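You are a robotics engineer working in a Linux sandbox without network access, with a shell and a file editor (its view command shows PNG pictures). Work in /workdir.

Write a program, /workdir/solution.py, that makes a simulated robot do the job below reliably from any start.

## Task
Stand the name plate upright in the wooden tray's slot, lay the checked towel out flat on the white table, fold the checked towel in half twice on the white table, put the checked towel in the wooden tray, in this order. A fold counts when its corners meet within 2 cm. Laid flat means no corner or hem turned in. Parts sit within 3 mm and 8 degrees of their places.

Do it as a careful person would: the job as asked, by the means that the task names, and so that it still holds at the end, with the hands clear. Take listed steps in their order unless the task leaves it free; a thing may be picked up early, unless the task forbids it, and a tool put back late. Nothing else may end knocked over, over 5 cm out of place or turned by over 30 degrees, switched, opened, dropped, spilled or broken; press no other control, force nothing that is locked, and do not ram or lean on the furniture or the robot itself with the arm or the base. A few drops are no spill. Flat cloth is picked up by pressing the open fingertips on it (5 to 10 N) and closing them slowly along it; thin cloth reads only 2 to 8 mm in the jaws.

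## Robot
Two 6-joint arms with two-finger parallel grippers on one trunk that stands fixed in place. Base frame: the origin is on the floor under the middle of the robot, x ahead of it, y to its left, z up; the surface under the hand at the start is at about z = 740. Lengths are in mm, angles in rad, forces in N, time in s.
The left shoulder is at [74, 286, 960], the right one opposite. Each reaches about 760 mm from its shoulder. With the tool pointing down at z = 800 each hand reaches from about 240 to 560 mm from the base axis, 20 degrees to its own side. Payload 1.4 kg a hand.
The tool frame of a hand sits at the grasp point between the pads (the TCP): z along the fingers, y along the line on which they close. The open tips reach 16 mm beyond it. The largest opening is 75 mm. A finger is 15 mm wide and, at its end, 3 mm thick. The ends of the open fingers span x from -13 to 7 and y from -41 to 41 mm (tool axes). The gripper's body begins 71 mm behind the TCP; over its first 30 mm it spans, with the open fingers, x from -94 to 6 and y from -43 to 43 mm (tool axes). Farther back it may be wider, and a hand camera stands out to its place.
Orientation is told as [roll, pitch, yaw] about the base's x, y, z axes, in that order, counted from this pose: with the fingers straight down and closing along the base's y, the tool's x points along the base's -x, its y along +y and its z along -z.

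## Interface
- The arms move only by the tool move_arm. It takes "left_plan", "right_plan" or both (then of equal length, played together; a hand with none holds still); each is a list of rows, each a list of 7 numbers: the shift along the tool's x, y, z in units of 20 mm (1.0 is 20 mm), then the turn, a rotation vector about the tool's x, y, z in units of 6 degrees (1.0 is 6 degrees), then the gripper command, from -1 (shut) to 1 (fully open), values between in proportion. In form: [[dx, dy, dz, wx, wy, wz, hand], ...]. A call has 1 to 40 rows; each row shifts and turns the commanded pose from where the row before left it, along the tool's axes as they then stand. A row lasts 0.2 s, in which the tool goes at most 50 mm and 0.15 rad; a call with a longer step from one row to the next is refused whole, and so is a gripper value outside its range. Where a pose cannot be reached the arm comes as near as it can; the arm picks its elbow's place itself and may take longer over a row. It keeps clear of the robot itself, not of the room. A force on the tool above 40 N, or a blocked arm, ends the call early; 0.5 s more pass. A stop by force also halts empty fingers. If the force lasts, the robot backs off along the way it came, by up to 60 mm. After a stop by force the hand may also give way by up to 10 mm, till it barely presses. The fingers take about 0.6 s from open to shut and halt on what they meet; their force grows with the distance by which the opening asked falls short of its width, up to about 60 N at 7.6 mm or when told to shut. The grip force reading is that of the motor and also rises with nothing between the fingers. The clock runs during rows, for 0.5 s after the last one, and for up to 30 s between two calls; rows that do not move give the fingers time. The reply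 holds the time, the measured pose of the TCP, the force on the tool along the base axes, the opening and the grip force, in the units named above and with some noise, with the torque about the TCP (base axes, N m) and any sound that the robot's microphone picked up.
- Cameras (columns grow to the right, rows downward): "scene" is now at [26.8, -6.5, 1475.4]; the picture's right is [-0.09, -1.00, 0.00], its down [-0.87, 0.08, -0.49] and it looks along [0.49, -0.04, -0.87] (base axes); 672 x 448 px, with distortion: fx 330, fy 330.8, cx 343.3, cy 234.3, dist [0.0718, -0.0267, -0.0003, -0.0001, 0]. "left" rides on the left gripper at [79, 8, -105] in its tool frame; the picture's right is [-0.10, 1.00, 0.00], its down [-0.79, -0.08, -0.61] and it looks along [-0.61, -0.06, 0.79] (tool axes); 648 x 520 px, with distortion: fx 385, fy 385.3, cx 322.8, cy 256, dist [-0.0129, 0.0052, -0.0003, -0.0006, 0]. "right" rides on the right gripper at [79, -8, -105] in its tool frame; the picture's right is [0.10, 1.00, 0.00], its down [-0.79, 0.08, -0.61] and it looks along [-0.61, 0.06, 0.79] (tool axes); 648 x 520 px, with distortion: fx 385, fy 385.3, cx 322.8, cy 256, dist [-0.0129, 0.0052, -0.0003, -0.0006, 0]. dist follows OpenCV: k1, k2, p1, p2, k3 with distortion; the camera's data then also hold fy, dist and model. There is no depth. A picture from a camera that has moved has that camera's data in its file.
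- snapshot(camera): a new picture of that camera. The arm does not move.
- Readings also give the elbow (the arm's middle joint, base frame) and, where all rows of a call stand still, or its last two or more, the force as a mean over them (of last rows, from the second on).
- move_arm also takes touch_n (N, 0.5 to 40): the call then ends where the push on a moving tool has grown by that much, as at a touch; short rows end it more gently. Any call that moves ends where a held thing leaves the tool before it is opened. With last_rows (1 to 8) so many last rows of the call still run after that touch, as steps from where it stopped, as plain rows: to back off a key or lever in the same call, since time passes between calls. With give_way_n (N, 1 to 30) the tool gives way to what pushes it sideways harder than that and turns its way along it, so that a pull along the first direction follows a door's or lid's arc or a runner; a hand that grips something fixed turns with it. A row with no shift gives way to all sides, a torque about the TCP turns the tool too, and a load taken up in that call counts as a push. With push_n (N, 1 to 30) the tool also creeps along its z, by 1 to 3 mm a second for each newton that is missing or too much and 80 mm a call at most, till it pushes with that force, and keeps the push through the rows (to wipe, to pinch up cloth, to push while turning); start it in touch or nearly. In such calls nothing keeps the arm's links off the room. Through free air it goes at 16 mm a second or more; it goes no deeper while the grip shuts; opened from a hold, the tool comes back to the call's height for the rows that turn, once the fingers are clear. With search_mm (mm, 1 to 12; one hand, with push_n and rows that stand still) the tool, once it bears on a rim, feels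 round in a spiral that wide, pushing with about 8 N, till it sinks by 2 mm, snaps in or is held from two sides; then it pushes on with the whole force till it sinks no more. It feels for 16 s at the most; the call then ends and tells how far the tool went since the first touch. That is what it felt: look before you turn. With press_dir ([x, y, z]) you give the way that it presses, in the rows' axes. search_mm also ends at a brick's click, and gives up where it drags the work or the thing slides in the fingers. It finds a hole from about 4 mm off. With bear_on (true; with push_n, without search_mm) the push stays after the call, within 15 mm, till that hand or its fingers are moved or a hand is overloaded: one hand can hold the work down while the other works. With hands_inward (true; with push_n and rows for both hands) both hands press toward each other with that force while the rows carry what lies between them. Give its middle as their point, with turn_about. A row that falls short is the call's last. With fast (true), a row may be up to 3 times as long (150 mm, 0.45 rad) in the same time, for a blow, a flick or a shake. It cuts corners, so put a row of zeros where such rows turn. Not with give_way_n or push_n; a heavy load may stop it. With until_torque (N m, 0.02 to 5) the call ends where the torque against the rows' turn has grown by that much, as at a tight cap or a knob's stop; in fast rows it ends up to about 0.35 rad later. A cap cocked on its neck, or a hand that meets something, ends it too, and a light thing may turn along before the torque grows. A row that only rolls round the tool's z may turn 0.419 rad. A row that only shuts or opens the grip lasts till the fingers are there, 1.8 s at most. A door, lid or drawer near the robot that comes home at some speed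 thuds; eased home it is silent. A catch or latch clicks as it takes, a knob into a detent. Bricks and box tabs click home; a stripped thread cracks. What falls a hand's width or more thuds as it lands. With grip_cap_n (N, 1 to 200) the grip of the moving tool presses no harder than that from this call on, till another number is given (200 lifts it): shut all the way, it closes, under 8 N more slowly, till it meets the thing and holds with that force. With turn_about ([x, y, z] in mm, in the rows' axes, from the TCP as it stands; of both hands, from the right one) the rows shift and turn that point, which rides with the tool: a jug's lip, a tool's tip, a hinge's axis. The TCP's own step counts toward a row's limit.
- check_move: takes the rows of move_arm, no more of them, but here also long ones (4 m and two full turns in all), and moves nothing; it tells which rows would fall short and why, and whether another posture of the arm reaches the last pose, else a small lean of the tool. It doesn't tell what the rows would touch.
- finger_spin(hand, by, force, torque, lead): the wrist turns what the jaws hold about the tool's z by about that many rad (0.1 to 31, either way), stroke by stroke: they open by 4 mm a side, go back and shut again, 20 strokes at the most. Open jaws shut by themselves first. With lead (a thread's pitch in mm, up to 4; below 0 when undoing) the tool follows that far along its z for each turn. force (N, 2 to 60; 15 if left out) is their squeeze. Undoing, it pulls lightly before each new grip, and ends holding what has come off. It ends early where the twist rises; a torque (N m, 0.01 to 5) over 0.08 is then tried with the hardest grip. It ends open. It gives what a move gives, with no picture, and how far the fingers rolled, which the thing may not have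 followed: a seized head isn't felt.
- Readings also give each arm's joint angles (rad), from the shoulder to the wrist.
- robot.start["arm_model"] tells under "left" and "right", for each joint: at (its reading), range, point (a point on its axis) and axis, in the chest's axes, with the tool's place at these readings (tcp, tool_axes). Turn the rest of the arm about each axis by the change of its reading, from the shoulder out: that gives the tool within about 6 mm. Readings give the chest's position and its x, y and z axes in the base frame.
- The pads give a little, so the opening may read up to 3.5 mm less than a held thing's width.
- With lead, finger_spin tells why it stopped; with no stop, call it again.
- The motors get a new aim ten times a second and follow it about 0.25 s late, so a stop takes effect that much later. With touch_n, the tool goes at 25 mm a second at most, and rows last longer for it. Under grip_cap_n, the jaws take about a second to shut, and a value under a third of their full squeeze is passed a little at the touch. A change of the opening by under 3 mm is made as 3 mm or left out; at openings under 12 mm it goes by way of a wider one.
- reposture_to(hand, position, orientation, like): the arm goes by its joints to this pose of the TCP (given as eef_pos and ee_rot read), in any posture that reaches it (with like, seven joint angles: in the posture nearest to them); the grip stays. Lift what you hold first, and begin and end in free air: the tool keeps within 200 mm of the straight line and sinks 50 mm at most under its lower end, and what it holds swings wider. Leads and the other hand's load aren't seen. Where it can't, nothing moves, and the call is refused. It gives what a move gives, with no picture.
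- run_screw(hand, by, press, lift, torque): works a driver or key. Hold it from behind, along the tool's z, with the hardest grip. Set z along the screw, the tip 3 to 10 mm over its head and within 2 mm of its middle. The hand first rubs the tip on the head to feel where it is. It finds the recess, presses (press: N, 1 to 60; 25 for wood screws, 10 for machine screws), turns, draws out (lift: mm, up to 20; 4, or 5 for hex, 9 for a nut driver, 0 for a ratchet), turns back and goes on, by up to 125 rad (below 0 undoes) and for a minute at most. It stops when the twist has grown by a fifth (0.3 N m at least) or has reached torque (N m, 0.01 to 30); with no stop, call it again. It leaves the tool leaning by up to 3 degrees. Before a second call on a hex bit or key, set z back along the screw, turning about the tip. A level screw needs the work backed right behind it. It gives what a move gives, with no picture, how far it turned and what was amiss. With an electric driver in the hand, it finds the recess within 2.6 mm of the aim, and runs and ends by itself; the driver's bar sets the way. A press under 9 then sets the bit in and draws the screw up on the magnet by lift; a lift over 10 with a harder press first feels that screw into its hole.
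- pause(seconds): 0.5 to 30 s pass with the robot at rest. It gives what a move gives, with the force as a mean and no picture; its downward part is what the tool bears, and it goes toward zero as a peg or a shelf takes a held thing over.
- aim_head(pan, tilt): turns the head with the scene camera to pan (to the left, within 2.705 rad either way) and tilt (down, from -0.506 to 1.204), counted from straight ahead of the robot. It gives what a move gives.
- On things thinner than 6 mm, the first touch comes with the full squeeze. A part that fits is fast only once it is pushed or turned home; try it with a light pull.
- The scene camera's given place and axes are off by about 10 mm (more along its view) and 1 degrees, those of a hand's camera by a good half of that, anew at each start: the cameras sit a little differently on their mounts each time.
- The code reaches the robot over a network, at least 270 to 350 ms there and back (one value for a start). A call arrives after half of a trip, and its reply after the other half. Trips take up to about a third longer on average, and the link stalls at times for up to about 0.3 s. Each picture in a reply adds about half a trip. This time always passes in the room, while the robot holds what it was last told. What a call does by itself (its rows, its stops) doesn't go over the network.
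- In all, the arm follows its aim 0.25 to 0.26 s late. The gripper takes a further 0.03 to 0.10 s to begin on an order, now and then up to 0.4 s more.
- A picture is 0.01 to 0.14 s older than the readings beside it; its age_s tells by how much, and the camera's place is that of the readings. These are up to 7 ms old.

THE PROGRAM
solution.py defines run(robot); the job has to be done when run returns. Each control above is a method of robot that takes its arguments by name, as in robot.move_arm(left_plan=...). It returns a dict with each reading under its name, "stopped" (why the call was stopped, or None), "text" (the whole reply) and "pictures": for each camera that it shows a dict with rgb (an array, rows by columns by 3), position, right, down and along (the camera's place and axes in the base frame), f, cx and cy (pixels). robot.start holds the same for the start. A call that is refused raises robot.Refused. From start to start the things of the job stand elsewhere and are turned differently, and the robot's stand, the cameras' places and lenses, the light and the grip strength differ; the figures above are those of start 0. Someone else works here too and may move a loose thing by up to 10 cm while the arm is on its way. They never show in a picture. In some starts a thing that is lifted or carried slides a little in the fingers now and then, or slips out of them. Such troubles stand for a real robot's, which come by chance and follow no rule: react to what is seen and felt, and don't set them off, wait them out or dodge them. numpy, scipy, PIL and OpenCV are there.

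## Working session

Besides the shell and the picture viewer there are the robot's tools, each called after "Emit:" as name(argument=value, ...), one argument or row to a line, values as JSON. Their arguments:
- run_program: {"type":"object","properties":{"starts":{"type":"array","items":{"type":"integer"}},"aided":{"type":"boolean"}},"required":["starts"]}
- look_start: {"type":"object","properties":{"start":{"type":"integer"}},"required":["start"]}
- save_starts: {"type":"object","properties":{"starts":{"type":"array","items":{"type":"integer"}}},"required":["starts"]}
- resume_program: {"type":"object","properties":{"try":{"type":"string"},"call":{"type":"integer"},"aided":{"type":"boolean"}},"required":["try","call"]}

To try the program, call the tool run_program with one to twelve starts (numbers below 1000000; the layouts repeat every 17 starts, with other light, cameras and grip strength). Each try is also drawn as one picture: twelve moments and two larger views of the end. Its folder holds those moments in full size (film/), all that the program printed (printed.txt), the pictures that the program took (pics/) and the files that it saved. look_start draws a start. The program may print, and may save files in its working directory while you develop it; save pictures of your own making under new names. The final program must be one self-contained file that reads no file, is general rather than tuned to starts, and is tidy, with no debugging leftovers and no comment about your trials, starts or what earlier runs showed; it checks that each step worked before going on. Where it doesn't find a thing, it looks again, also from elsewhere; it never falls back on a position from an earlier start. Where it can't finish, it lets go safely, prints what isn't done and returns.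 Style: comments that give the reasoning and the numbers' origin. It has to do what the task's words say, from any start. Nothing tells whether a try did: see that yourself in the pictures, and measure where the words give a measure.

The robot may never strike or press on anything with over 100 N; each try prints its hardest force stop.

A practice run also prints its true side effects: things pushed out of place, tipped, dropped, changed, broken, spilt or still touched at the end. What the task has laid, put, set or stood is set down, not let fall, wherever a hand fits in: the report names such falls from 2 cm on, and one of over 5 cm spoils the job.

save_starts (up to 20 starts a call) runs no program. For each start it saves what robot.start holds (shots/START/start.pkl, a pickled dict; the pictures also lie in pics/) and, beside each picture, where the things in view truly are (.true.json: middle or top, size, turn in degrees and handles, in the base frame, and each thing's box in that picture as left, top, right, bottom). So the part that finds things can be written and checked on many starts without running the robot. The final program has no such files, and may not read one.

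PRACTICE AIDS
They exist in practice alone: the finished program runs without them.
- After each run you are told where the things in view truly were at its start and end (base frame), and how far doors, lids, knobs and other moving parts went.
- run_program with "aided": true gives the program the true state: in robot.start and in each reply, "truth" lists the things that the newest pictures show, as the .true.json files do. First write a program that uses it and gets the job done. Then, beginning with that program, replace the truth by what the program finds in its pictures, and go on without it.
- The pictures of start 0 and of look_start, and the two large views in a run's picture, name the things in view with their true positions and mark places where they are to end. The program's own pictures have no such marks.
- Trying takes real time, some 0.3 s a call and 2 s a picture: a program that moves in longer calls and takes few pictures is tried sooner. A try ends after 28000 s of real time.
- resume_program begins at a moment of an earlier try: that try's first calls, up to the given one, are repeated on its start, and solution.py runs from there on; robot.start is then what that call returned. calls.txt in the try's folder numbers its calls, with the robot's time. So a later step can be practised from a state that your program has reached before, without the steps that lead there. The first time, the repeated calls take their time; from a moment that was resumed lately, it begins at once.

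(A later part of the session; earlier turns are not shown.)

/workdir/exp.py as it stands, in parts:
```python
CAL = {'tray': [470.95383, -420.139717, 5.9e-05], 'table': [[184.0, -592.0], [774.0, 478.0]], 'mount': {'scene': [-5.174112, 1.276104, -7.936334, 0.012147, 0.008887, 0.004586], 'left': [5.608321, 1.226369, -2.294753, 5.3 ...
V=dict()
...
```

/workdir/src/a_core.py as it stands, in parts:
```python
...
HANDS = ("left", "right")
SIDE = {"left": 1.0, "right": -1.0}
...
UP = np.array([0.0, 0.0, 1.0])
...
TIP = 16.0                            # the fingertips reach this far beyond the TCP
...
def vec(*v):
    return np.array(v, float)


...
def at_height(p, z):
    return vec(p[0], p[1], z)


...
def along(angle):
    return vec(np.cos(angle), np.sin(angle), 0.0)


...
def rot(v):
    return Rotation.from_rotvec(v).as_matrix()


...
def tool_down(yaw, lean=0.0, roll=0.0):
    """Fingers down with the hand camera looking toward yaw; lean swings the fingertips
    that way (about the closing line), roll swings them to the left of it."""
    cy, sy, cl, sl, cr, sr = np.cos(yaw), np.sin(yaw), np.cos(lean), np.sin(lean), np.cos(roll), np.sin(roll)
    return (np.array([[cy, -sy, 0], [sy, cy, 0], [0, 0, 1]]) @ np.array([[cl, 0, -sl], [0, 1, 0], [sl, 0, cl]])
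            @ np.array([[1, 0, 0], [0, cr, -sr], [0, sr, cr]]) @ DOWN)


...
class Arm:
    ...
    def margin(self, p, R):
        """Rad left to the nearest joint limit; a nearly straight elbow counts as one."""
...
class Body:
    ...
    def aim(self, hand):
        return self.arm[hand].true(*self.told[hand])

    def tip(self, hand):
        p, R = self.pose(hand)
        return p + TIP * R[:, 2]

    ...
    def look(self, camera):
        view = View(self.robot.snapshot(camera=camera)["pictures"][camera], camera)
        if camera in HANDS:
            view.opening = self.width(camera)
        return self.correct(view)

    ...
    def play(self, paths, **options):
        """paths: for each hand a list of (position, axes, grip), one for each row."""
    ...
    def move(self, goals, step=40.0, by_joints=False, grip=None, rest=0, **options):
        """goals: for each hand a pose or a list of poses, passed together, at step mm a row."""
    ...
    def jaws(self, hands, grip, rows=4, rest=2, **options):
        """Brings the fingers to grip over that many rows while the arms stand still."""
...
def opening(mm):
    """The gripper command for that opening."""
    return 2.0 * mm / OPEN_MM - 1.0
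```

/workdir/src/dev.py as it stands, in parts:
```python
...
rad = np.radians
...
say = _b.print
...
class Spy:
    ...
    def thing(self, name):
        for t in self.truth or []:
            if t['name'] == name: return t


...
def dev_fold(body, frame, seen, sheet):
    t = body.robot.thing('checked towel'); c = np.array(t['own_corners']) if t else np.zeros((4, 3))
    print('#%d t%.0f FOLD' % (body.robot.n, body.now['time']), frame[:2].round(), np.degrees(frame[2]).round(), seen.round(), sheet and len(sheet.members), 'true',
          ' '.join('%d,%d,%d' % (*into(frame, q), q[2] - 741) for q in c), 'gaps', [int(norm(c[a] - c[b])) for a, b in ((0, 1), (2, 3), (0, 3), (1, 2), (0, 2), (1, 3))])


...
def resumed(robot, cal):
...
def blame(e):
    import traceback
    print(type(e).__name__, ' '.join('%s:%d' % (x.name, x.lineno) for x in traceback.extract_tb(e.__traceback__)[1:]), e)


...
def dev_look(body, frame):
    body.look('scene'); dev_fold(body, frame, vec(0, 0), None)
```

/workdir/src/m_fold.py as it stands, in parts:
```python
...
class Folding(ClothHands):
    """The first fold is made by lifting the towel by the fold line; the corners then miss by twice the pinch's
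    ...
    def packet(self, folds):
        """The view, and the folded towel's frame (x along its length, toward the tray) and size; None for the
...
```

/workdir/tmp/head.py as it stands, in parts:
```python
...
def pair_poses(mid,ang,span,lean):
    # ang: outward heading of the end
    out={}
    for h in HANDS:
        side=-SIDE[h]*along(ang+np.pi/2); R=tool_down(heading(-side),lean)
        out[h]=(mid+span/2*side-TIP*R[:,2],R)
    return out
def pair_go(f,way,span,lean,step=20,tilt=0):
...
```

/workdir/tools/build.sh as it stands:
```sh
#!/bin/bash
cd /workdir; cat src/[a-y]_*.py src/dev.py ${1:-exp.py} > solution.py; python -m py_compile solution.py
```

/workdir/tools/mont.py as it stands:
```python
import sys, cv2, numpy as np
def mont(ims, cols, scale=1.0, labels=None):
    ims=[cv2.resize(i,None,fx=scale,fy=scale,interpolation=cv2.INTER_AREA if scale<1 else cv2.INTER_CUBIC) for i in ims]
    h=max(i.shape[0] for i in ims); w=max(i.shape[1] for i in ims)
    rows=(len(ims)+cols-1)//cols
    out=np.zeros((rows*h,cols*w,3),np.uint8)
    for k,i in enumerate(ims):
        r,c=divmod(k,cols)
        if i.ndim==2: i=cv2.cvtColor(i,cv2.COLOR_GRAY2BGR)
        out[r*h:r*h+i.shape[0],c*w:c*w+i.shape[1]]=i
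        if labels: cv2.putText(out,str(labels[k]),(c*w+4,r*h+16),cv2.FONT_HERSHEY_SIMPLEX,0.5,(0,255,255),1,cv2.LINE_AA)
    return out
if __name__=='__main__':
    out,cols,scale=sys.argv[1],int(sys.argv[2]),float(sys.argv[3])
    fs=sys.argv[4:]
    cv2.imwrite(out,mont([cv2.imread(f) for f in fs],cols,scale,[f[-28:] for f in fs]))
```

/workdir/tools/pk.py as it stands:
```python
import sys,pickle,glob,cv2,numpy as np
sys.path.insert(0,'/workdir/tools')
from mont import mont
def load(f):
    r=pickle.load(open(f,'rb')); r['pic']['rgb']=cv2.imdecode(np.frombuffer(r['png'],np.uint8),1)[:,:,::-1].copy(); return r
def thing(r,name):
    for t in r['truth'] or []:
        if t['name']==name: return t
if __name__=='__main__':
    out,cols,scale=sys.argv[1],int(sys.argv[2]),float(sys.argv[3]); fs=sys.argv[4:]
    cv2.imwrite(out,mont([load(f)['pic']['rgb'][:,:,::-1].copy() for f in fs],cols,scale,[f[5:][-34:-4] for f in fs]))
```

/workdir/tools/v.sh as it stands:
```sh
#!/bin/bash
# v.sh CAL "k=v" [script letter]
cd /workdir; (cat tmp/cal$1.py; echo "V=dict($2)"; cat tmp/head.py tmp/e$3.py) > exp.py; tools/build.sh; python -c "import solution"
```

```bash
cd /workdir && cat src/d_towel.py; cat exp_cloth.py; cat runs/087_start5/printed.txt | tail -40; ls runs/087_start5
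```

```text
# ---------------------------------------------------------------- seeing the table and the towel

TABLE_SIZE = vec(590, 1070)       # as measured, like the towel's size
CHECK = 20.0                      # the towel is 22 by 16 checks
TOWEL = vec(440, 320)
CLOTH_Z = TABLE_Z + 1.5
RES = 2.0                         # mm a pixel in top views, about the scene camera's resolution


def level_grid(low, high):
    x, y = np.meshgrid(np.arange(low[0], high[0], RES), np.arange(low[1], high[1], RES), indexing="ij")
    return np.stack([x, y, np.full_like(x, CLOTH_Z)], -1)


def find_table(view, tray):
    """The table top's (low, high) corners. It stands square to the robot, so each edge is a line with a
    gradient nearly all along it. The stand hides the near edge, which follows from the depth."""
    grid = level_grid((200, -1100), (1100, 1100))
    x, y = grid[:, 0, 0], grid[0, :, 1]
    red, yellow = view.hues(0.5)
    layers = [sample(image, view.project(grid)) for image in (np.log(view.rgb[..., 1] + np.float32(10)), 3 * red, 3 * yellow)]

    def edges(axis, part):
        slopes = [ndimage.gaussian_filter(layer, np.roll((2, 6), axis), order=np.roll((1, 0), axis)) for layer in layers]
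        return np.percentile(np.linalg.norm(slopes, axis=0)[part], 20, axis=1 - axis)

    back = edges(0, np.s_[:, np.abs(y - tray[1] + np.sign(tray[1]) * 250) < 300]) * (np.abs(x - tray[0] - 300) < 180)
    far = x[np.argmax(back > 0.7 * back.max())]
    sides = edges(1, (x > far - 400) & (x < far - 15))
    pairs = sides * np.interp(y + TABLE_SIZE[1], y, ndimage.maximum_filter1d(sides, 21), right=0)
    right = y[np.argmax(pairs * (np.abs(y + TABLE_SIZE[1] / 2 - tray[1]) < TABLE_SIZE[1] / 2 - 70))]
    return vec(far - TABLE_SIZE[0], right), vec(far, right + TABLE_SIZE[1])


class Top:
    """The table from above, in units of the towel's red ink; the white checks look like the table."""

    def __init__(self, view, table, tray):
        self.low = table[0] - 30
        grid = level_grid(self.low, table[1] + 30)
        self.points, pixels = grid[..., :2], view.project(grid)
        behind = view.on_level(pixels, RIM_Z + 30)
        on_tray = [(np.abs(into(tray, p)) < TRAY_HALF + (25, 8)).all(-1) for p in (grid, behind)]
        self.seen = (view.inside(pixels, 2) & (sample(view.hidden().astype(np.float32), pixels) < 0.5) &
                     (sample(view.rgb[..., 0], pixels) > 28) & ~on_tray[0] & ~on_tray[1] &
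                     ((self.points > table[0] - 5) & (self.points < table[1] + 5)).all(-1))
        red = sample(view.hues(0.5)[0], pixels)
        # Against the table, log(R/G) measures 0.27 more on pink checks and 0.93 more on red ones.
        ink = np.interp(red - np.percentile(red[self.seen], 20), (0.03, 0.27, 0.5, 0.93), (0, 1, 1.5, 2))
        self.ink = (ink * self.seen).astype(np.float32)
        self.cloth = self.outline()

    def outline(self):
        """The patch that holds the most red checks, with the white ones filled in."""
        inked = cv2.morphologyEx((self.ink > 0.7).astype(np.uint8), cv2.MORPH_OPEN, np.ones((3, 3), np.uint8))
        closed = cv2.morphologyEx(inked, cv2.MORPH_CLOSE, cv2.getStructuringElement(cv2.MORPH_ELLIPSE, (21, 21)))
        labels, _ = ndimage.label(ndimage.binary_fill_holes(closed))
        reds = np.bincount(labels.ravel(), ((self.ink > 1.6) & (labels > 0)).ravel())
        return (labels == reds.argmax()) & (reds.max() > 100)

    def share(self):
        return self.cloth.sum() * RES ** 2 / TOWEL.prod()

    def at(self, points, image=None):
        image = self.ink if image is None else image.astype(np.float32)
        return sample(image, ((points - self.low) / RES)[..., ::-1])

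    def inner(self, depth):
        """The points that lie at least that deep inside the outline."""
        return self.points[cv2.distanceTransform(self.cloth.astype(np.uint8), cv2.DIST_L2, 5) * RES >= depth]

    def bare(self, clearance):
        """The points with nothing but table that far round them."""
        free = (self.seen & ~self.cloth).astype(np.uint8)
        return self.points[cv2.distanceTransform(free, cv2.DIST_L2, 5) * RES >= clearance]

    def offset(self, other, point, guess, radius, reach):
        """Where the cloth that lies round point here lies in the other view: the shift, within reach of
        guess, and how alike the two then look (0 to 1)."""
        half, more = int(radius / RES), int(reach / RES)
        patch, window = (point + cells((-n, -n), (n + 1, n + 1)) * RES for n in (half, half + more))
        ours, weight = self.at(patch), self.at(patch, self.seen) * (np.linalg.norm(patch - point, axis=-1) < radius)
        theirs, seen = other.at(window + guess), other.at(window + guess, other.seen)
        sums = [cv2.matchTemplate(np.float32(a * seen), np.float32(b * weight), cv2.TM_CCORR)
                for a, b in ((theirs, ours), (theirs ** 2, 1), (1, ours ** 2))]
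        likeness = sums[0] / np.sqrt(np.maximum(sums[1] * sums[2], 1.0))
        best = np.array(np.unravel_index(likeness.argmax(), likeness.shape))
        print("   offset", guess + (best - more) * RES, "%.2f" % likeness.max(), radius)
        return guess + (best - more) * RES, likeness.max()

    def within(self, tip, reach):
        """The point that lies deepest in the outline within reach of tip: at a corner, on its bisector."""
        depth = cv2.distanceTransform(self.cloth.astype(np.uint8), cv2.DIST_L2, 5)
        depth[np.linalg.norm(self.points - tip, axis=-1) > reach] = 0
        return self.points.reshape(-1, 2)[depth.argmax()] if depth.max() > 0 else tip

    def ends(self, worth, count):
        """The points of the towel, 90 mm or more apart, for which worth, a function of points, is highest."""
        points, found = self.inner(1), []
        while len(points) and len(found) < count:
            found.append(points[np.argmax(worth(points))])
            points = points[np.linalg.norm(points - found[-1], axis=1) > 90]
        return found

    def extent(self, frame, low, high):
        """The box, in that frame, round all ink between low and high; None if there is next to none."""
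        points = into(frame, self.points[self.cloth & (self.ink > 0.6)])
        points = points[((points > low) & (points < high)).all(1)]
        return np.percentile(points, (0.5, 99.5), axis=0) + [[-RES / 2], [RES / 2]] if len(points) > 100 else None

    def grain(self, point):
        """The heading of the threads round point, to a quarter turn: the checks' edges run along them."""
        slopes = as_complex(np.stack(np.gradient(ndimage.gaussian_filter(self.ink, 1)), -1))
        slopes = slopes[self.seen & (np.linalg.norm(self.points - point, axis=-1) < 35)]
        return float(np.angle((np.abs(slopes) * np.exp(4j * np.angle(slopes))).sum()) / 4)

    def reds(self):
        """The middles of the red checks."""
        smooth = ndimage.gaussian_filter(self.ink, 4 / RES)
        peaks = self.points[(smooth == ndimage.maximum_filter(smooth, 9)) & (smooth > 1.35) & self.cloth]
        if not len(peaks):
            return peaks
        around = np.mgrid[-14:15:2, -14:15:2].reshape(2, -1).T
        around = around[np.linalg.norm(around, axis=1) < 15]
        for _ in range(3):
            weights = np.clip(self.at(peaks[:, None] + around) - 1.2, 1e-3, 0.5)
            peaks = peaks + weights @ around / weights.sum(1, keepdims=True)
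        return peaks

    def sheets(self, reds=None):
        """The open parts of the towel, the largest first. Each starts from two red checks, if possible with a third at a right angle."""
        reds = self.reds() if reds is None else reds
        z = as_complex(reds)
        seeds, found, used = [], [], set()
        for i, j in zip(*np.nonzero(np.abs(np.abs(z - z[:, None]) - 2 * CHECK) < 5)):
            step = z[j] - z[i]
            seeds.append((abs(abs(step) - 2 * CHECK) + min(np.abs(z - z[i] - 1j * step).min(), 8), i, np.angle(step)))
        for _, i, angle in sorted(seeds):
            if i not in used:
                found.append(Sheet(self, reds, i, angle))
                used.update(found[-1].members)
        found.sort(key=lambda sheet: -len(sheet.members))
        return [sheet for k, sheet in enumerate(found)
                if all(np.isin(sheet.members, larger.members).mean() < 0.5 for larger in found[:k])]


def as_complex(points):
    return np.asarray(points, float) @ (1, 1j)


def cells(low, high):
    return np.mgrid[low[0]:high[0], low[1]:high[1]].transpose(1, 2, 0)


def on_towel(points):
    return ((points > 0) & (points < TOWEL)).all(-1)


Corner = namedtuple("Corner", "flaw frame")       # frame: (x, y, yaw), with the cloth in its first quadrant
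CORNERS = [vec(x * TOWEL[0], y * TOWEL[1], k * np.pi / 2) for k, (x, y) in enumerate(((0, 0), (1, 0), (1, 1), (0, 1)))]
ROUND_CORNER = (cells((-1, -1), (3, 3)).reshape(-1, 2) + 0.5) * CHECK      # 3 by 3 checks and the table next to them
CLEAN = 0.36        # a corner that lies flat has a flaw of 0.05 to 0.3, one with a check missing over 0.55


class Sheet:
    """An open part of the towel, followed from red check to red check. Places on the cloth are
    counted in mm from corner 0, with x along a long hem."""

    def __init__(self, top, reds, seed, angle):
        self.top, self.turn = top, np.exp(1j * angle)
        self.members, self.on_cloth, self.on_table = [seed], np.zeros((1, 2)), reds[[seed]]
        steps = 2 * CHECK * np.array([(1, 0), (0, 1), (-1, 0), (0, -1)])
        while True:
            nexts, joined = np.unique((self.on_cloth[:, None] + steps).reshape(-1, 2), axis=0, return_counts=True)
            misses = as_complex(reds) - as_complex(self.place(nexts))[:, None]
            back = as_complex(self.on_table)[np.linalg.norm(nexts[:, None] - self.on_cloth, axis=-1).argmin(1)]
            misses /= np.exp(1j * np.angle(back - as_complex(self.place(nexts)) + 1e-9))[:, None]
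            # A ridge brings the next check nearer, but hardly takes it aside.
            gaps = np.hypot(misses.real / np.where(misses.real > 0, 2.5, 1), misses.imag) / np.minimum(joined, 1.5)[:, None]
            gaps[:, self.members] = gaps[np.isin(as_complex(nexts), as_complex(self.on_cloth))] = np.inf
            fits = gaps.min(1) < min(gaps.min() + 1.5, 5.5)       # the surest ones first
            if not fits.any():
                break
            self.members += list(gaps.argmin(1)[fits])
            self.on_cloth, self.on_table = np.vstack([self.on_cloth, nexts[fits]]), reds[self.members]
        self.find_hems()
        self.corners = [Corner(self.flaws(out_of(corner, ROUND_CORNER)), self.frames(corner[:2]) + (0, 0, corner[2]))
                        for corner in CORNERS]

    def frames(self, points):
        """Where these places of the cloth lie and how it is turned there: a rigid fit to the checks near each."""
        m, z, q = as_complex(self.on_cloth), as_complex(self.on_table), as_complex(points)[..., None]
        squares = np.abs(q - m) ** 2
        wide, close = (np.exp((squares.min(-1, keepdims=True) - squares) / (2 * s * s)) for s in (70, 25))
        wide, close = wide / wide.sum(-1, keepdims=True), close / close.sum(-1, keepdims=True)
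        turn = (wide * (z - (wide @ z)[..., None]) * np.conj(m - (wide @ m)[..., None])).sum(-1) + 20 * self.turn
        place = close @ z + turn / np.abs(turn) * (q[..., 0] - close @ m)
        return np.stack([place.real, place.imag, np.angle(turn)], -1)

    def place(self, points):
        return self.frames(points)[..., :2]

    def pattern(self, points):
        """Two sets of stripes add up to 0 (white), 1 (pink) or 2 (red)."""
        return (np.abs(wrap(points - self.on_cloth[0], 2 * CHECK)) < CHECK / 2).sum(-1)

    def find_hems(self):
        """Lays the towel's rectangle at the place that looks most like a corner and takes in most checks."""
        options = []
        for turn in np.arange(4) * np.pi / 2:
            tips = (self.on_cloth[:, None] - out_of(vec(0, 0, turn), (cells((0, 0), (2, 2)) + 0.5) * CHECK).reshape(-1, 2))
            tips = tips.reshape(-1, 2)
            flaws = self.flaws(tips[:, None] + out_of(vec(0, 0, turn), ROUND_CORNER))
            for k in np.argsort(flaws)[:4]:
                for frame in (np.r_[tips[k], turn], np.r_[out_of(np.r_[tips[k], turn], (TOWEL[1], 0)), turn + np.pi / 2]):
                    checks = into(frame, self.on_cloth)       # in doubt, the hem that shows more is the long one
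                    options.append((on_towel(checks).sum() - 30 * min(flaws[k], 0.5) - flaws[k] + np.ptp(checks[:, 0]) / 1e4, frame))
        frame = max(options, key=lambda option: option[0])[1]
        self.on_cloth, self.turn = into(frame, self.on_cloth).round(), self.turn * np.exp(1j * frame[2])

    def errors(self, points, inside, unseen=0.6):
        """How far the ink at these places is from the expected one; a check that is missing is off by 1 or 2."""
        places = self.place(points)
        return np.where(self.top.at(places, self.top.seen) > 0.5,
                        np.abs(self.top.at(places) - self.pattern(points) * inside), unseen)

    def flaws(self, points):
        """The three worst errors round a corner. The fingers often hide the outer checks, which is no flaw by itself."""
        errors = self.errors(points, ROUND_CORNER.min(1) > 0, np.where(ROUND_CORNER.max(1) < 2 * CHECK, 0.47, 0.3))
        return np.sqrt(np.mean(np.sort(errors)[..., -3:] ** 2, -1))

    def faults(self):
        """For each of the towel's checks, whether it is not where it belongs."""
        checks = (cells((0, 0), np.int32(TOWEL / CHECK)) + 0.5) * CHECK
        return self.errors(checks, 1) > 0.6

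    def insets(self, k):
        """How far from its two ends the hem that starts at corner k first lies open for three checks, on bare table."""
        count = int(TOWEL[k % 2] / CHECK)
        checks = (cells((0, -1), (count, 3)) + 0.5) * CHECK
        good = (self.errors(out_of(CORNERS[k], checks), checks[..., 1] > 0) < 0.6).all(1)
        starts = np.flatnonzero(np.convolve(good, np.ones(3), "valid") == 3)
        return CHECK * (vec(starts[0], count - 3 - starts[-1]) if len(starts) else vec(count, count))

    def scale(self):
        """How large a mm of flat cloth shows, along and across: the camera's calibration leaves about 2 percent."""
        steps, runs = self.on_cloth[:, None] - self.on_cloth, np.linalg.norm(self.on_table[:, None] - self.on_table, axis=-1)
        return vec(*(np.median(np.r_[runs[(steps == step).all(-1)] / (2 * CHECK), 1.0]) for step in 2 * CHECK * np.eye(2)))

    def slack(self):
        """By how much the shortest of the four hems is too short: ridges take that up."""
        tips = np.array([corner.frame[:2] for corner in self.corners])
        return float(np.max(np.tile(TOWEL * self.scale(), 2) - np.linalg.norm(np.roll(tips, -1, 0) - tips, axis=1)))

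    def white_corner(self):
        return int(np.argmin([self.pattern(out_of(corner, (CHECK / 2, CHECK / 2))) for corner in CORNERS]))

    def tip_ink(self, k, close, shift):
        """How much ink a close view shows at the tip of corner k, against the same piece of each hem two checks on."""
        tip, shares = cells((2, -4), (16, 5)).reshape(-1, 2) * 2 + 1.0, []
        for order in (1, -1):
            pieces = (out_of(CORNERS[k], (tip + (on, 0))[:, ::order]) for on in (0, 2 * CHECK))
            ours, usual = (close.at(self.place(piece) + shift).sum() for piece in pieces)
            shares.append(ours / max(usual, 10))
        print("   nick", k, "%.2f %.2f" % tuple(shares))
        return np.mean(shares)

    def outline(self):
        """The frame (x, y, yaw) in the middle of all that shows ink, and its size along and across the checks."""
        frame = self.frames(self.on_cloth.mean(0))
        points = into(frame, self.top.points[self.top.cloth & (self.top.ink > 0.6)])
        low, high = np.percentile(points, (0.2, 99.8), axis=0)
        return np.r_[out_of(frame, (low + high) / 2), frame[2]], (high - low + RES) / self.scale()
def run(robot):
    r=Spy(robot,False); s=Station(r); s.survey(); s.feel_table(); save_cal(s); f=Folding(s)
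    try: f.run(); say('done',s.body.now['time'])
    except Exception as e: blame(e); say('not done', repr(e)); f.put_down()
LIMIT=520
hover False [array([333.6,  85. , 773.7]), array([294.7, -28.4, 772.7])]
closed [(3.9, array([358.8,  69.6, 745. ])), (6.6, array([323.9, -24.6, 744.1]))] [338.7  19.8 745.3]
[3.9, 6.6]
tilt [ 400.    0. 1164.] 30.0
tilt [ 280.    0. 1164.] 25.0
tilt [ 280.    0. 1139.] 20.0
tilt [ 370.    0. 1104.] 15.0
tilt [555.   0. 924.] 10.0
low [288.   75.5 741. ]
tilt [555.   0. 924.] 10.0
tips [305.   -2.5 748. ] [array([305.5,  55.2, 754.4]), array([308.7, -58.3, 753.9])]
{} #11 t378 FOLD [303.  32.] 161.0 [0. 0.] None true -306,154,1 -302,155,0 -38,-71,0 -37,-76,3 gaps [4, 5, 354, 347, 350, 351]
#17 t390 FOLD [0. 0.] 0.0 [0. 0.] None true 305,69,15 285,65,10 277,74,418 275,79,421 gaps [21, 6, 407, 408, 404, 411]
#19 t397 FOLD [0. 0.] 0.0 [0. 0.] None true 294,80,0 282,71,0 553,74,183 551,79,186 gaps [15, 6, 317, 327, 317, 327]
#24 t405 FOLD [0. 0.] 0.0 [0. 0.] None true 294,80,0 282,71,0 305,75,8 304,80,12 gaps [15, 6, 15, 24, 14, 26]
#32 t416 FOLD [396.   5.] -0.0 [222. 167.] 24 true -104,75,1 -116,66,0 -95,72,3 -117,77,8 gaps [15, 23, 14, 22, 9, 13]

cal.pkl
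calls.txt
film
film.png
log.txt
pics
printed.txt
s007_left.pkl
s008_right.pkl
s010_left.pkl
s011_right.pkl
s013_left.pkl
s014_right.pkl
s017_scene.pkl
s019_scene.pkl
s021_left.pkl
s022_right.pkl
s024_scene.pkl
s025_left.pkl
s026_right.pkl
s029_left.pkl
s030_right.pkl
s032_scene.pkl
solution.py
```

```bash
cd /workdir && cat tools/crop.py | head -20; python - <<'E'
import pickle,cv2,numpy as np
def im(f): return cv2.imdecode(np.frombuffer(pickle.load(open(f,'rb'))['png'],np.uint8),1)
r='runs/087_start5/'
a=[im(r+'s025_left.pkl')[130:290,230:390],im(r+'s029_left.pkl')[50:260,300:510],im(r+'s030_right.pkl')[50:260,160:370],im(r+'s021_left.pkl')[10:220,170:380]]
a=[cv2.resize(x,(480,480),interpolation=cv2.INTER_CUBIC) for x in a]
o=np.hstack(a).astype(np.float32); o=255*(o/255)**0.7
cv2.imwrite('tmp/a.png',o.astype(np.uint8))
E
cat runs/087_start5/calls.txt | tail -36 | cut -c1-110
```

```text
"""crop.py out cols scale files: the region round the fingertips of hand pictures"""
import sys; sys.path.insert(0,'/workdir/tools')
from pk import *
out,cols,scale=sys.argv[1],int(sys.argv[2]),float(sys.argv[3]); fs=[f for f in sys.argv[4:] if 'scene' not in f]
cv2.imwrite(out,mont([load(f)['pic']['rgb'][40:340,170:490,::-1].copy() for f in fs],cols,scale,[f[5:8]+f[-15:-4] for f in fs]))
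159 353.3 s snapshot
160 355.7 s move_arm
161 360.0 s move_arm
162 360.4 s snapshot
163 361.9 s pause
164 366.7 s move_arm
165 368.7 s move_arm
166 370.8 s move_arm
167 372.0 s move_arm
168 373.2 s move_arm
169 373.6 s snapshot
170 374.0 s snapshot
171 377.7 s move_arm
172 378.0 s snapshot
173 378.5 s snapshot
174 381.1 s move_arm
175 381.4 s snapshot
176 381.9 s snapshot
177 388.2 s move_arm
178 390.0 s move_arm
179 390.3 s snapshot
180 397.0 s move_arm
181 397.3 s snapshot
182 402.5 s move_arm
183 402.8 s snapshot
184 403.3 s snapshot
185 405.3 s move_arm
186 405.7 s snapshot
187 406.2 s snapshot
188 406.7 s snapshot
189 408.9 s move_arm
190 410.8 s move_arm
191 411.1 s snapshot
192 411.6 s snapshot
193 416.3 s move_arm
194 416.6 s snapshot
```

View /workdir/tmp/a.png

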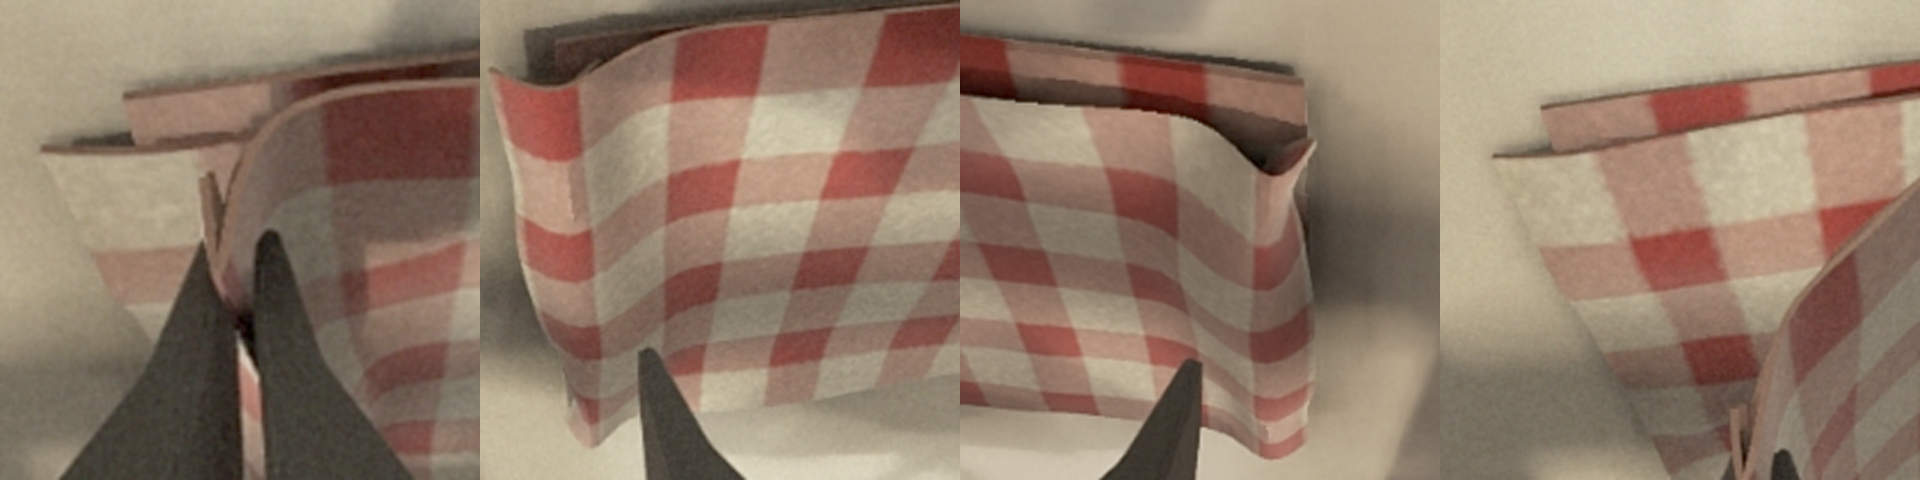

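```bash
cd /workdir && cat > tmp/eR.py <<'E'
def run(robot):
    r,s=resumed(robot,CAL); f=Folding(s); b=s.body; t=rad(V.get('tilt',0)); z=V.get('z',750); O=vec(0,0,0)
    try:
        A=rot(t*vec(0,1,0)); P={}
        for h in HANDS:
            R=A@tool_down(-SIDE[h]*np.pi/2,rad(30)); tip=at_height(b.tip(h),z)+vec(V.get('dx',0),0,0); P[h]=(tip-TIP*R[:,2],R)
            say(h,b.arm[h].margin(*P[h]),R[:,2])
        say(b.move(P,step=10,rest=1),[b.tip(h) for h in HANDS]); dev_fold(b,O,vec(0,0),None); b.look('left')
        k=V.get('k',1); W=V.get('W',36)
        def out(h): y=P[h][1][:,1]; return y*np.sign(-y[0])
        b.play({h:[(P[h][0]+k*w/2*out(h),P[h][1],opening(w+4)) for w in list(np.linspace(0,W,6))+[W]] for h in HANDS}); f.holds={}
        b.look('left'); dev_fold(b,O,vec(0,0),None)
        b.move({h:(b.aim(h)[0]-45*P[h][1][:,2]+10*UP,b.aim(h)[1]) for h in HANDS},step=12); b.look('left'); b.look('right'); dev_fold(b,O,vec(0,0),None)
    except Exception as e: blame(e); say('not done', repr(e))
    say(V,''.join(l for l in open('log.txt') if 'offset' not in l and 'level' not in l)[-2500:])
E
tools/v.sh 57_5 "tilt=35,z=752,dx=-5,k=1,W=24" R
```

```text
(no output)
```

Emit:
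resume_program(
  try="087_start5",
  call=188,
  aided=true,
)

```text
start 5: the program ran to its end; ended at 417 s after 8 calls; force stops 0; side effects: none; picture: runs/088_start5/film.png
truly, at the start (base frame, mm): name plate middle [238.0, -357.0, 768.0], turned -58.0 degrees; checked towel middle [447.0, 238.0, 759.0], its own corners [[408.0, 245.0, 741.0], [339.0, 164.0, 770.0], [445.0, 144.0, 741.0], [608.0, 287.0, 741.0]], 30% lying open; white table top [480.0, -55.0, 740.0], turned -90.0 degrees; linen tray top [470.0, -420.0, 746.0], turned -90.0 degrees; wooden tray middle [461.0, -420.0, 755.0], turned -90.0 degrees
truly, at the end (base frame, mm): name plate middle [238.0, -357.0, 768.0], turned -58.0 degrees; checked towel middle [379.0, 4.0, 745.0], its own corners [[287.0, 80.0, 741.0], [275.0, 71.0, 741.0], [268.0, 72.0, 741.0], [271.0, 79.0, 744.0]], 25% lying open; white table top [480.0, -55.0, 740.0], turned -90.0 degrees; wooden tray middle [461.0, -420.0, 755.0], turned -90.0 degrees
left 0.6400998130655844 [-0.5 -0.5 -0.7]
right 0.6062635161166285 [-0.5  0.5 -0.7]
False [array([302. ,  53.4, 755.3]), array([302.6, -58. , 753.1])]
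{'tilt': 35, 'z': 752, 'dx': -5, 'k': 1, 'W': 24} #2 t410 FOLD [0. 0.] 0.0 [0. 0.] None true 289,77,0 278,69,0 299,72,8 302,77,13 gaps [13, 7, 18, 22, 13, 28]
#5 t413 FOLD [0. 0.] 0.0 [0. 0.] None true 287,79,0 274,70,0 274,72,3 274,78,14 gaps [15, 12, 19, 3, 15, 16]
#8 t415 FOLD [0. 0.] 0.0 [0. 0.] None true 287,80,0 275,71,0 268,72,0 271,79,3 gaps [15, 8, 16, 7, 20, 9]
```

```bash
cd /workdir && python tools/pk.py tmp/a.png 4 0.75 runs/088_start5/s*.pkl
```

```text
(no output)
```

View /workdir/tmp/a.png

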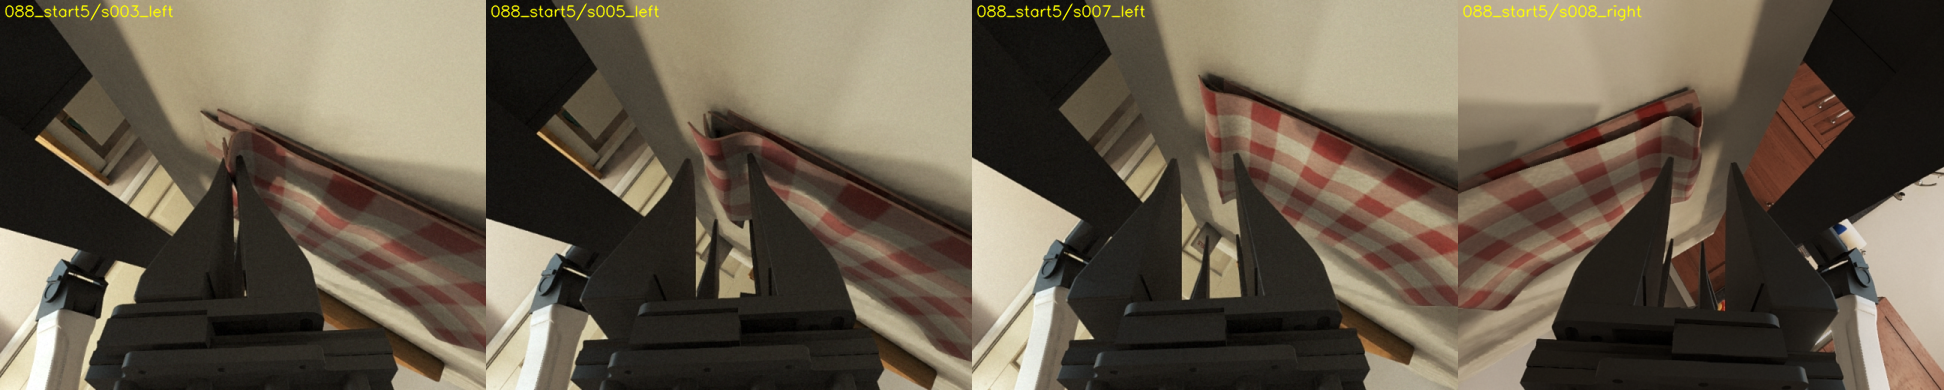

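```bash
cd /workdir && cat >> tmp/head.py <<'E'
def pair_tilt(f,mid,span,lean,t,ang=np.pi):
    A=rot(t*along(ang-np.pi/2)); return {h:(p+TIP*R[:,2]-TIP*(A@R)[:,2],A@R) for h,(p,R) in pair_poses(mid,ang,span,lean).items()}
def pair_release(f,mid,span,lean,t=rad(35),W=24):
    b=f.body; P=pair_tilt(f,mid,span,lean,t); O=vec(0,0,0)
    say(b.move(P,step=10,rest=1),mid,[b.tip(h) for h in HANDS]); dev_fold(b,O,vec(0,0),None); b.look('left')
    def out(h): y=P[h][1][:,1]; return y*np.sign(-y[0])
    b.play({h:[(P[h][0]+w/2*out(h),P[h][1],opening(w+4)) for w in list(np.linspace(0,W,6))+[W]] for h in HANDS}); f.holds={}
    b.move({h:(b.aim(h)[0]-45*P[h][1][:,2]+10*UP,b.aim(h)[1]) for h in HANDS},step=12); b.look('left'); b.look('right'); dev_fold(b,O,vec(0,0),None)
E
cat > tmp/eY.py <<'E'
def run(robot):
    r,s=resumed(robot,CAL); f=Folding(s); b=s.body; bite=38; span=V.get('span',116); lean=rad(30); O=vec(0,0,0)
    try:
        L=437-bite; A=np.pi; x0=V.get('x0',240); x1=V.get('x1',610); z1=V.get('z1',170); f.holds=dict.fromkeys(HANDS,0.0)
        pair_go(f,[(vec(420,0,950),A),(vec(400,0,740+L+25),A),(vec(x0,0,740+L+25),A)],span,lean); b.jaws(HANDS,-1.0,rows=1,rest=4); dev_look(b,O)
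        way=[vec(x0+s*(x1-x0),0,740+z1+(L+10-z1)*(1-s**V.get('pw',1.5))) for s in np.linspace(0,1,10)]
        for part in (way[:4],way[4:7],way[7:]):
            pair_go(f,[(w,A) for w in part],span,lean,V.get('step',15)); dev_look(b,O); say(part[-1])
        high=way[-1]
        c=np.array(r.thing('checked towel')['own_corners']); low=c[np.argsort(c[:,2])[:2]].mean(0); say('low',low)
        goal=vec(low[0]+V.get('short',32),low[1]-78,740+12)
        arc=[(goal + (high - goal) * (1 - np.sin(a), 1 - np.sin(a), np.cos(a) ** 1.3),A) for a in np.linspace(0, 1.57, 8)]
        pair_go(f,arc[:6],span,lean,15); b.look('left'); b.look('right'); dev_fold(b,O,vec(0,0),None)
        pair_release(f,goal,span,lean)
        f.packet(2)
    except Exception as e: blame(e); say('not done', repr(e))
    say(V,''.join(l for l in open('log.txt') if 'offset' not in l and 'level' not in l)[-2500:])
E
tools/v.sh 57_5 "x0=240,x1=620" Y
```

```text
(no output)
```

Emit:
resume_program(
  try="087_start5",
  call=176,
  aided=true,
)

```text
start 5: the program ran to its end; ended at 423 s after 21 calls; force stops 0; side effects: none; picture: runs/089_start5/film.png
truly, at the start (base frame, mm): name plate middle [238.0, -357.0, 768.0], turned -58.0 degrees; checked towel middle [447.0, 238.0, 759.0], its own corners [[408.0, 245.0, 741.0], [339.0, 164.0, 770.0], [445.0, 144.0, 741.0], [608.0, 287.0, 741.0]], 30% lying open; white table top [480.0, -55.0, 740.0], turned -90.0 degrees; linen tray top [470.0, -420.0, 746.0], turned -90.0 degrees; wooden tray middle [461.0, -420.0, 755.0], turned -90.0 degrees
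truly, at the end (base frame, mm): name plate middle [238.0, -357.0, 768.0], turned -58.0 degrees; checked towel middle [415.0, 8.0, 745.0], its own corners [[313.0, 85.0, 741.0], [304.0, 77.0, 742.0], [321.0, 80.0, 744.0], [321.0, 88.0, 753.0]], 26% lying open; white table top [480.0, -55.0, 740.0], turned -90.0 degrees; linen tray top [470.0, -420.0, 746.0], turned -90.0 degrees; wooden tray middle [461.0, -420.0, 755.0], turned -90.0 degrees
tilt [ 400.    0. 1164.] 30.0
tilt [ 240.    0. 1164.] 25.0
tilt [ 240.    0. 1149.] 20.0
tilt [ 282.2    0.  1140.1] 20.0
tilt [ 324.4    0.  1124. ] 15.0
tilt [ 366.7    0.  1103. ] 15.0
[ 366.7    0.  1103. ]
tilt [ 408.9    0.  1078.2] 10.0
tilt [ 451.1    0.  1050. ] 10.0
tilt [ 493.3    0.  1018.9] 10.0
[ 493.3    0.  1018.9]
tilt [535.6   0.  985.1] 15.0
tilt [577.8   0.  948.7] 20.0
tilt [620.   0. 910.] 25.0
[620.   0. 910.]
low [309.5  79.  741. ]
tilt [620.   0. 910.] 25.0
tilt [558.1   0.2 904.9] 10.0
False [341.5   1.  752. ] [array([345.8,  60.8, 757.3]), array([343.7, -54.8, 757.5])]
{'x0': 240, 'x1': 620} #4 t392 FOLD [0. 0.] 0.0 [0. 0.] None true 268,67,15 246,63,10 238,72,418 235,77,421 gaps [22, 6, 407, 408, 404, 411]
#6 t396 FOLD [0. 0.] 0.0 [0. 0.] None true 284,81,1 271,74,0 364,76,358 362,81,362 gaps [14, 6, 369, 369, 365, 373]
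#8 t399 FOLD [0. 0.] 0.0 [0. 0.] None true 293,81,0 283,73,0 493,76,277 491,82,281 gaps [12, 7, 343, 347, 341, 349]
#10 t403 FOLD [0. 0.] 0.0 [0. 0.] None true 314,83,0 305,75,0 617,75,167 614,81,170 gaps [12, 7, 344, 353, 346, 352]
#13 t409 FOLD [0. 0.] 0.0 [0. 0.] None true 314,83,0 305,75,0 370,82,61 369,87,65 gaps [12, 6, 85, 89, 82, 92]
#14 t412 FOLD [0. 0.] 0.0 [0. 0.] None true 313,82,0 304,75,0 343,78,10 345,84,15 gaps [11, 8, 35, 40, 31, 44]
#19 t417 FOLD [0. 0.] 0.0 [0. 0.] None true 313,85,0 304,77,1 321,80,3 321,88,12 gaps [12, 12, 14, 17, 9, 23]
#21 t422 FOLD [423.   6.] -2.0 [223. 167.] 24 true -113,74,0 -121,66,1 -104,69,3 -105,77,12 gaps [12, 12, 14, 17, 9, 23]
```

```bash
cd /workdir && cat > tmp/eP.py <<'E'
def run(robot):
    r,s=resumed(robot,CAL); f=Folding(s); b=s.body; O=vec(0,0,0)
    try:
        c=np.array(r.thing('checked towel')['own_corners']) if r.thing('checked towel') else None
        x=V.get('x',335); R=tool_down(0); hand='left'
        for y in V.get('ys',(55,-30)):
            p=vec(x,y,745)-TIP*R[:,2]
            b.move({hand:(p+45*UP,R)},grip=opening(V.get('w',36)),by_joints=True,rest=1)
            b.move({hand:[(p+20*UP,R),(p-12*UP+vec(V.get('sl',0),0,0),R)]},step=8,rest=2); b.look(hand); dev_fold(b,O,vec(0,0),None); say(b.tip(hand))
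            b.move({hand:(p+45*UP,R)},step=12); b.look(hand); dev_fold(b,O,vec(0,0),None)
    except Exception as e: blame(e); say('not done', repr(e))
    say(V,''.join(l for l in open('log.txt') if 'offset' not in l and 'level' not in l)[-2500:])
E
tools/v.sh 57_5 "x=337" P; tail -4 runs/089_start5/calls.txt
```

```text
194 416.9 s snapshot
195 417.4 s snapshot
196 422.0 s move_arm
197 422.3 s snapshot
```

Emit:
resume_program(
  try="089_start5",
  call=197,
  aided=true,
)

```text
start 5: the program ran to its end; ended at 441 s after 11 calls; force stops 0; side effects: none; picture: runs/090_start5/film.png
truly, at the start (base frame, mm): name plate middle [238.0, -357.0, 768.0], turned -58.0 degrees; checked towel middle [447.0, 238.0, 759.0], its own corners [[408.0, 245.0, 741.0], [339.0, 164.0, 770.0], [445.0, 144.0, 741.0], [608.0, 287.0, 741.0]], 30% lying open; white table top [480.0, -55.0, 740.0], turned -90.0 degrees; linen tray top [470.0, -420.0, 746.0], turned -90.0 degrees; wooden tray middle [461.0, -420.0, 755.0], turned -90.0 degrees
truly, at the end (base frame, mm): name plate middle [238.0, -357.0, 768.0], turned -58.0 degrees; checked towel middle [415.0, 9.0, 744.0], its own corners [[313.0, 85.0, 742.0], [304.0, 78.0, 741.0], [315.0, 80.0, 744.0], [317.0, 90.0, 746.0]], 27% lying open; white table top [480.0, -55.0, 740.0], turned -90.0 degrees; linen tray top [470.0, -420.0, 746.0], turned -90.0 degrees; wooden tray middle [461.0, -420.0, 755.0], turned -90.0 degrees
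[337.   52.1 745.3]
[337.  -33.1 745.9]
{'x': 337} #4 t431 FOLD [0. 0.] 0.0 [0. 0.] None true 313,85,0 304,77,1 317,79,2 317,88,4 gaps [12, 9, 6, 13, 7, 17]
#6 t433 FOLD [0. 0.] 0.0 [0. 0.] None true 313,85,1 304,77,0 315,79,3 316,89,3 gaps [12, 10, 5, 11, 6, 17]
#9 t438 FOLD [0. 0.] 0.0 [0. 0.] None true 313,84,1 304,77,0 315,79,3 316,89,5 gaps [11, 10, 7, 11, 5, 17]
#11 t441 FOLD [0. 0.] 0.0 [0. 0.] None true 313,85,1 304,78,0 315,80,3 317,90,5 gaps [11, 10, 7, 11, 5, 18]
```

```bash
cd /workdir; tail -12 runs/083_start5/printed.txt; python tools/pk.py tmp/a.png 4 0.72 runs/083_start5/s*.pkl; ls runs/083_start5/*.pkl
```

```text
edge [-50.3 -35.9   2.1  34.5]
#12 closed right 0 3.9 [ 9.1 -4.2  0.1]
w 3.1
{'bite': 36} #6 t409 FOLD [ 470. -247.] -91.0 [0. 0.] None true -145,-114,3 -147,-108,5 -152,-115,0 -158,-110,0 gaps [6, 7, 13, 10, 7, 13]
#13 t420 FOLD [ 470. -247.] -91.0 [0. 0.] None true -138,-118,3 -139,-111,6 -144,-119,0 -150,-114,0 gaps [7, 7, 13, 11, 6, 12]
#15 t424 FOLD [ 471. -420.] 0.0 [0. 0.] None true -117,247,4 -110,249,6 -119,254,0 -116,260,0 gaps [7, 6, 13, 11, 8, 13]
#18 t427 FOLD [ 471. -420.] 0.0 [0. 0.] None true -120,164,2 -113,165,5 -117,181,0 -115,182,1 gaps [7, 2, 18, 17, 17, 17]
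#20 t431 FOLD [ 471. -420.] 0.0 [0. 0.] None true -122,52,11 -114,51,13 -115,74,6 -115,73,8 gaps [8, 2, 22, 24, 23, 22]
#26 t440 FOLD [ 471. -420.] 0.0 [0. 0.] None true -125,52,11 -117,52,13 -117,74,6 -117,73,8 gaps [8, 2, 22, 23, 23, 21]

runs/083_start5/cal.pkl
runs/083_start5/s002_scene.pkl
runs/083_start5/s004_right.pkl
runs/083_start5/s006_right.pkl
runs/083_start5/s013_right.pkl
runs/083_start5/s015_right.pkl
runs/083_start5/s017_right.pkl
runs/083_start5/s018_scene.pkl
runs/083_start5/s020_right.pkl
runs/083_start5/s024_right.pkl
runs/083_start5/s026_scene.pkl
```

View /workdir/tmp/a.png

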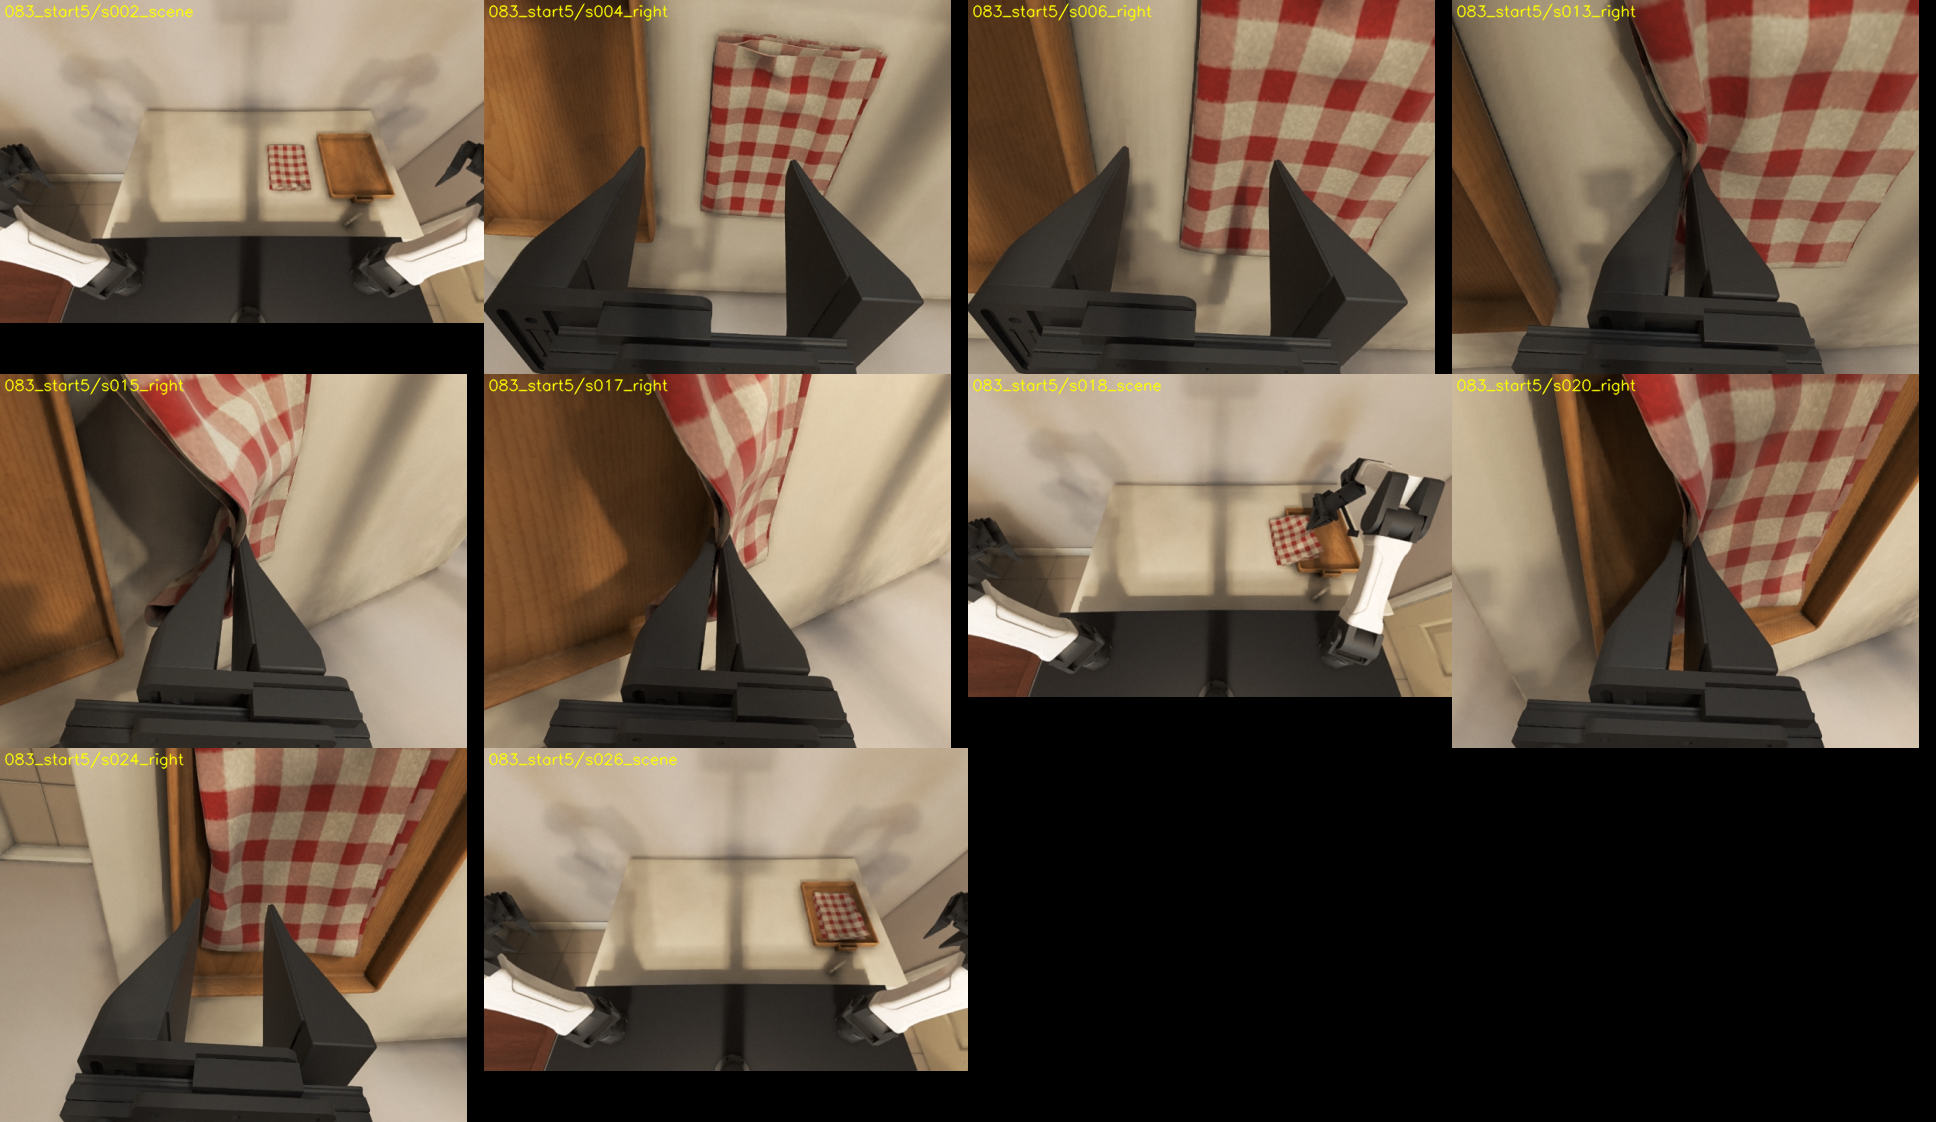

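```bash
cd /workdir && tools/v.sh 57_5 "bite=36,v=-55,h=85" U
```

```text
(no output)
```

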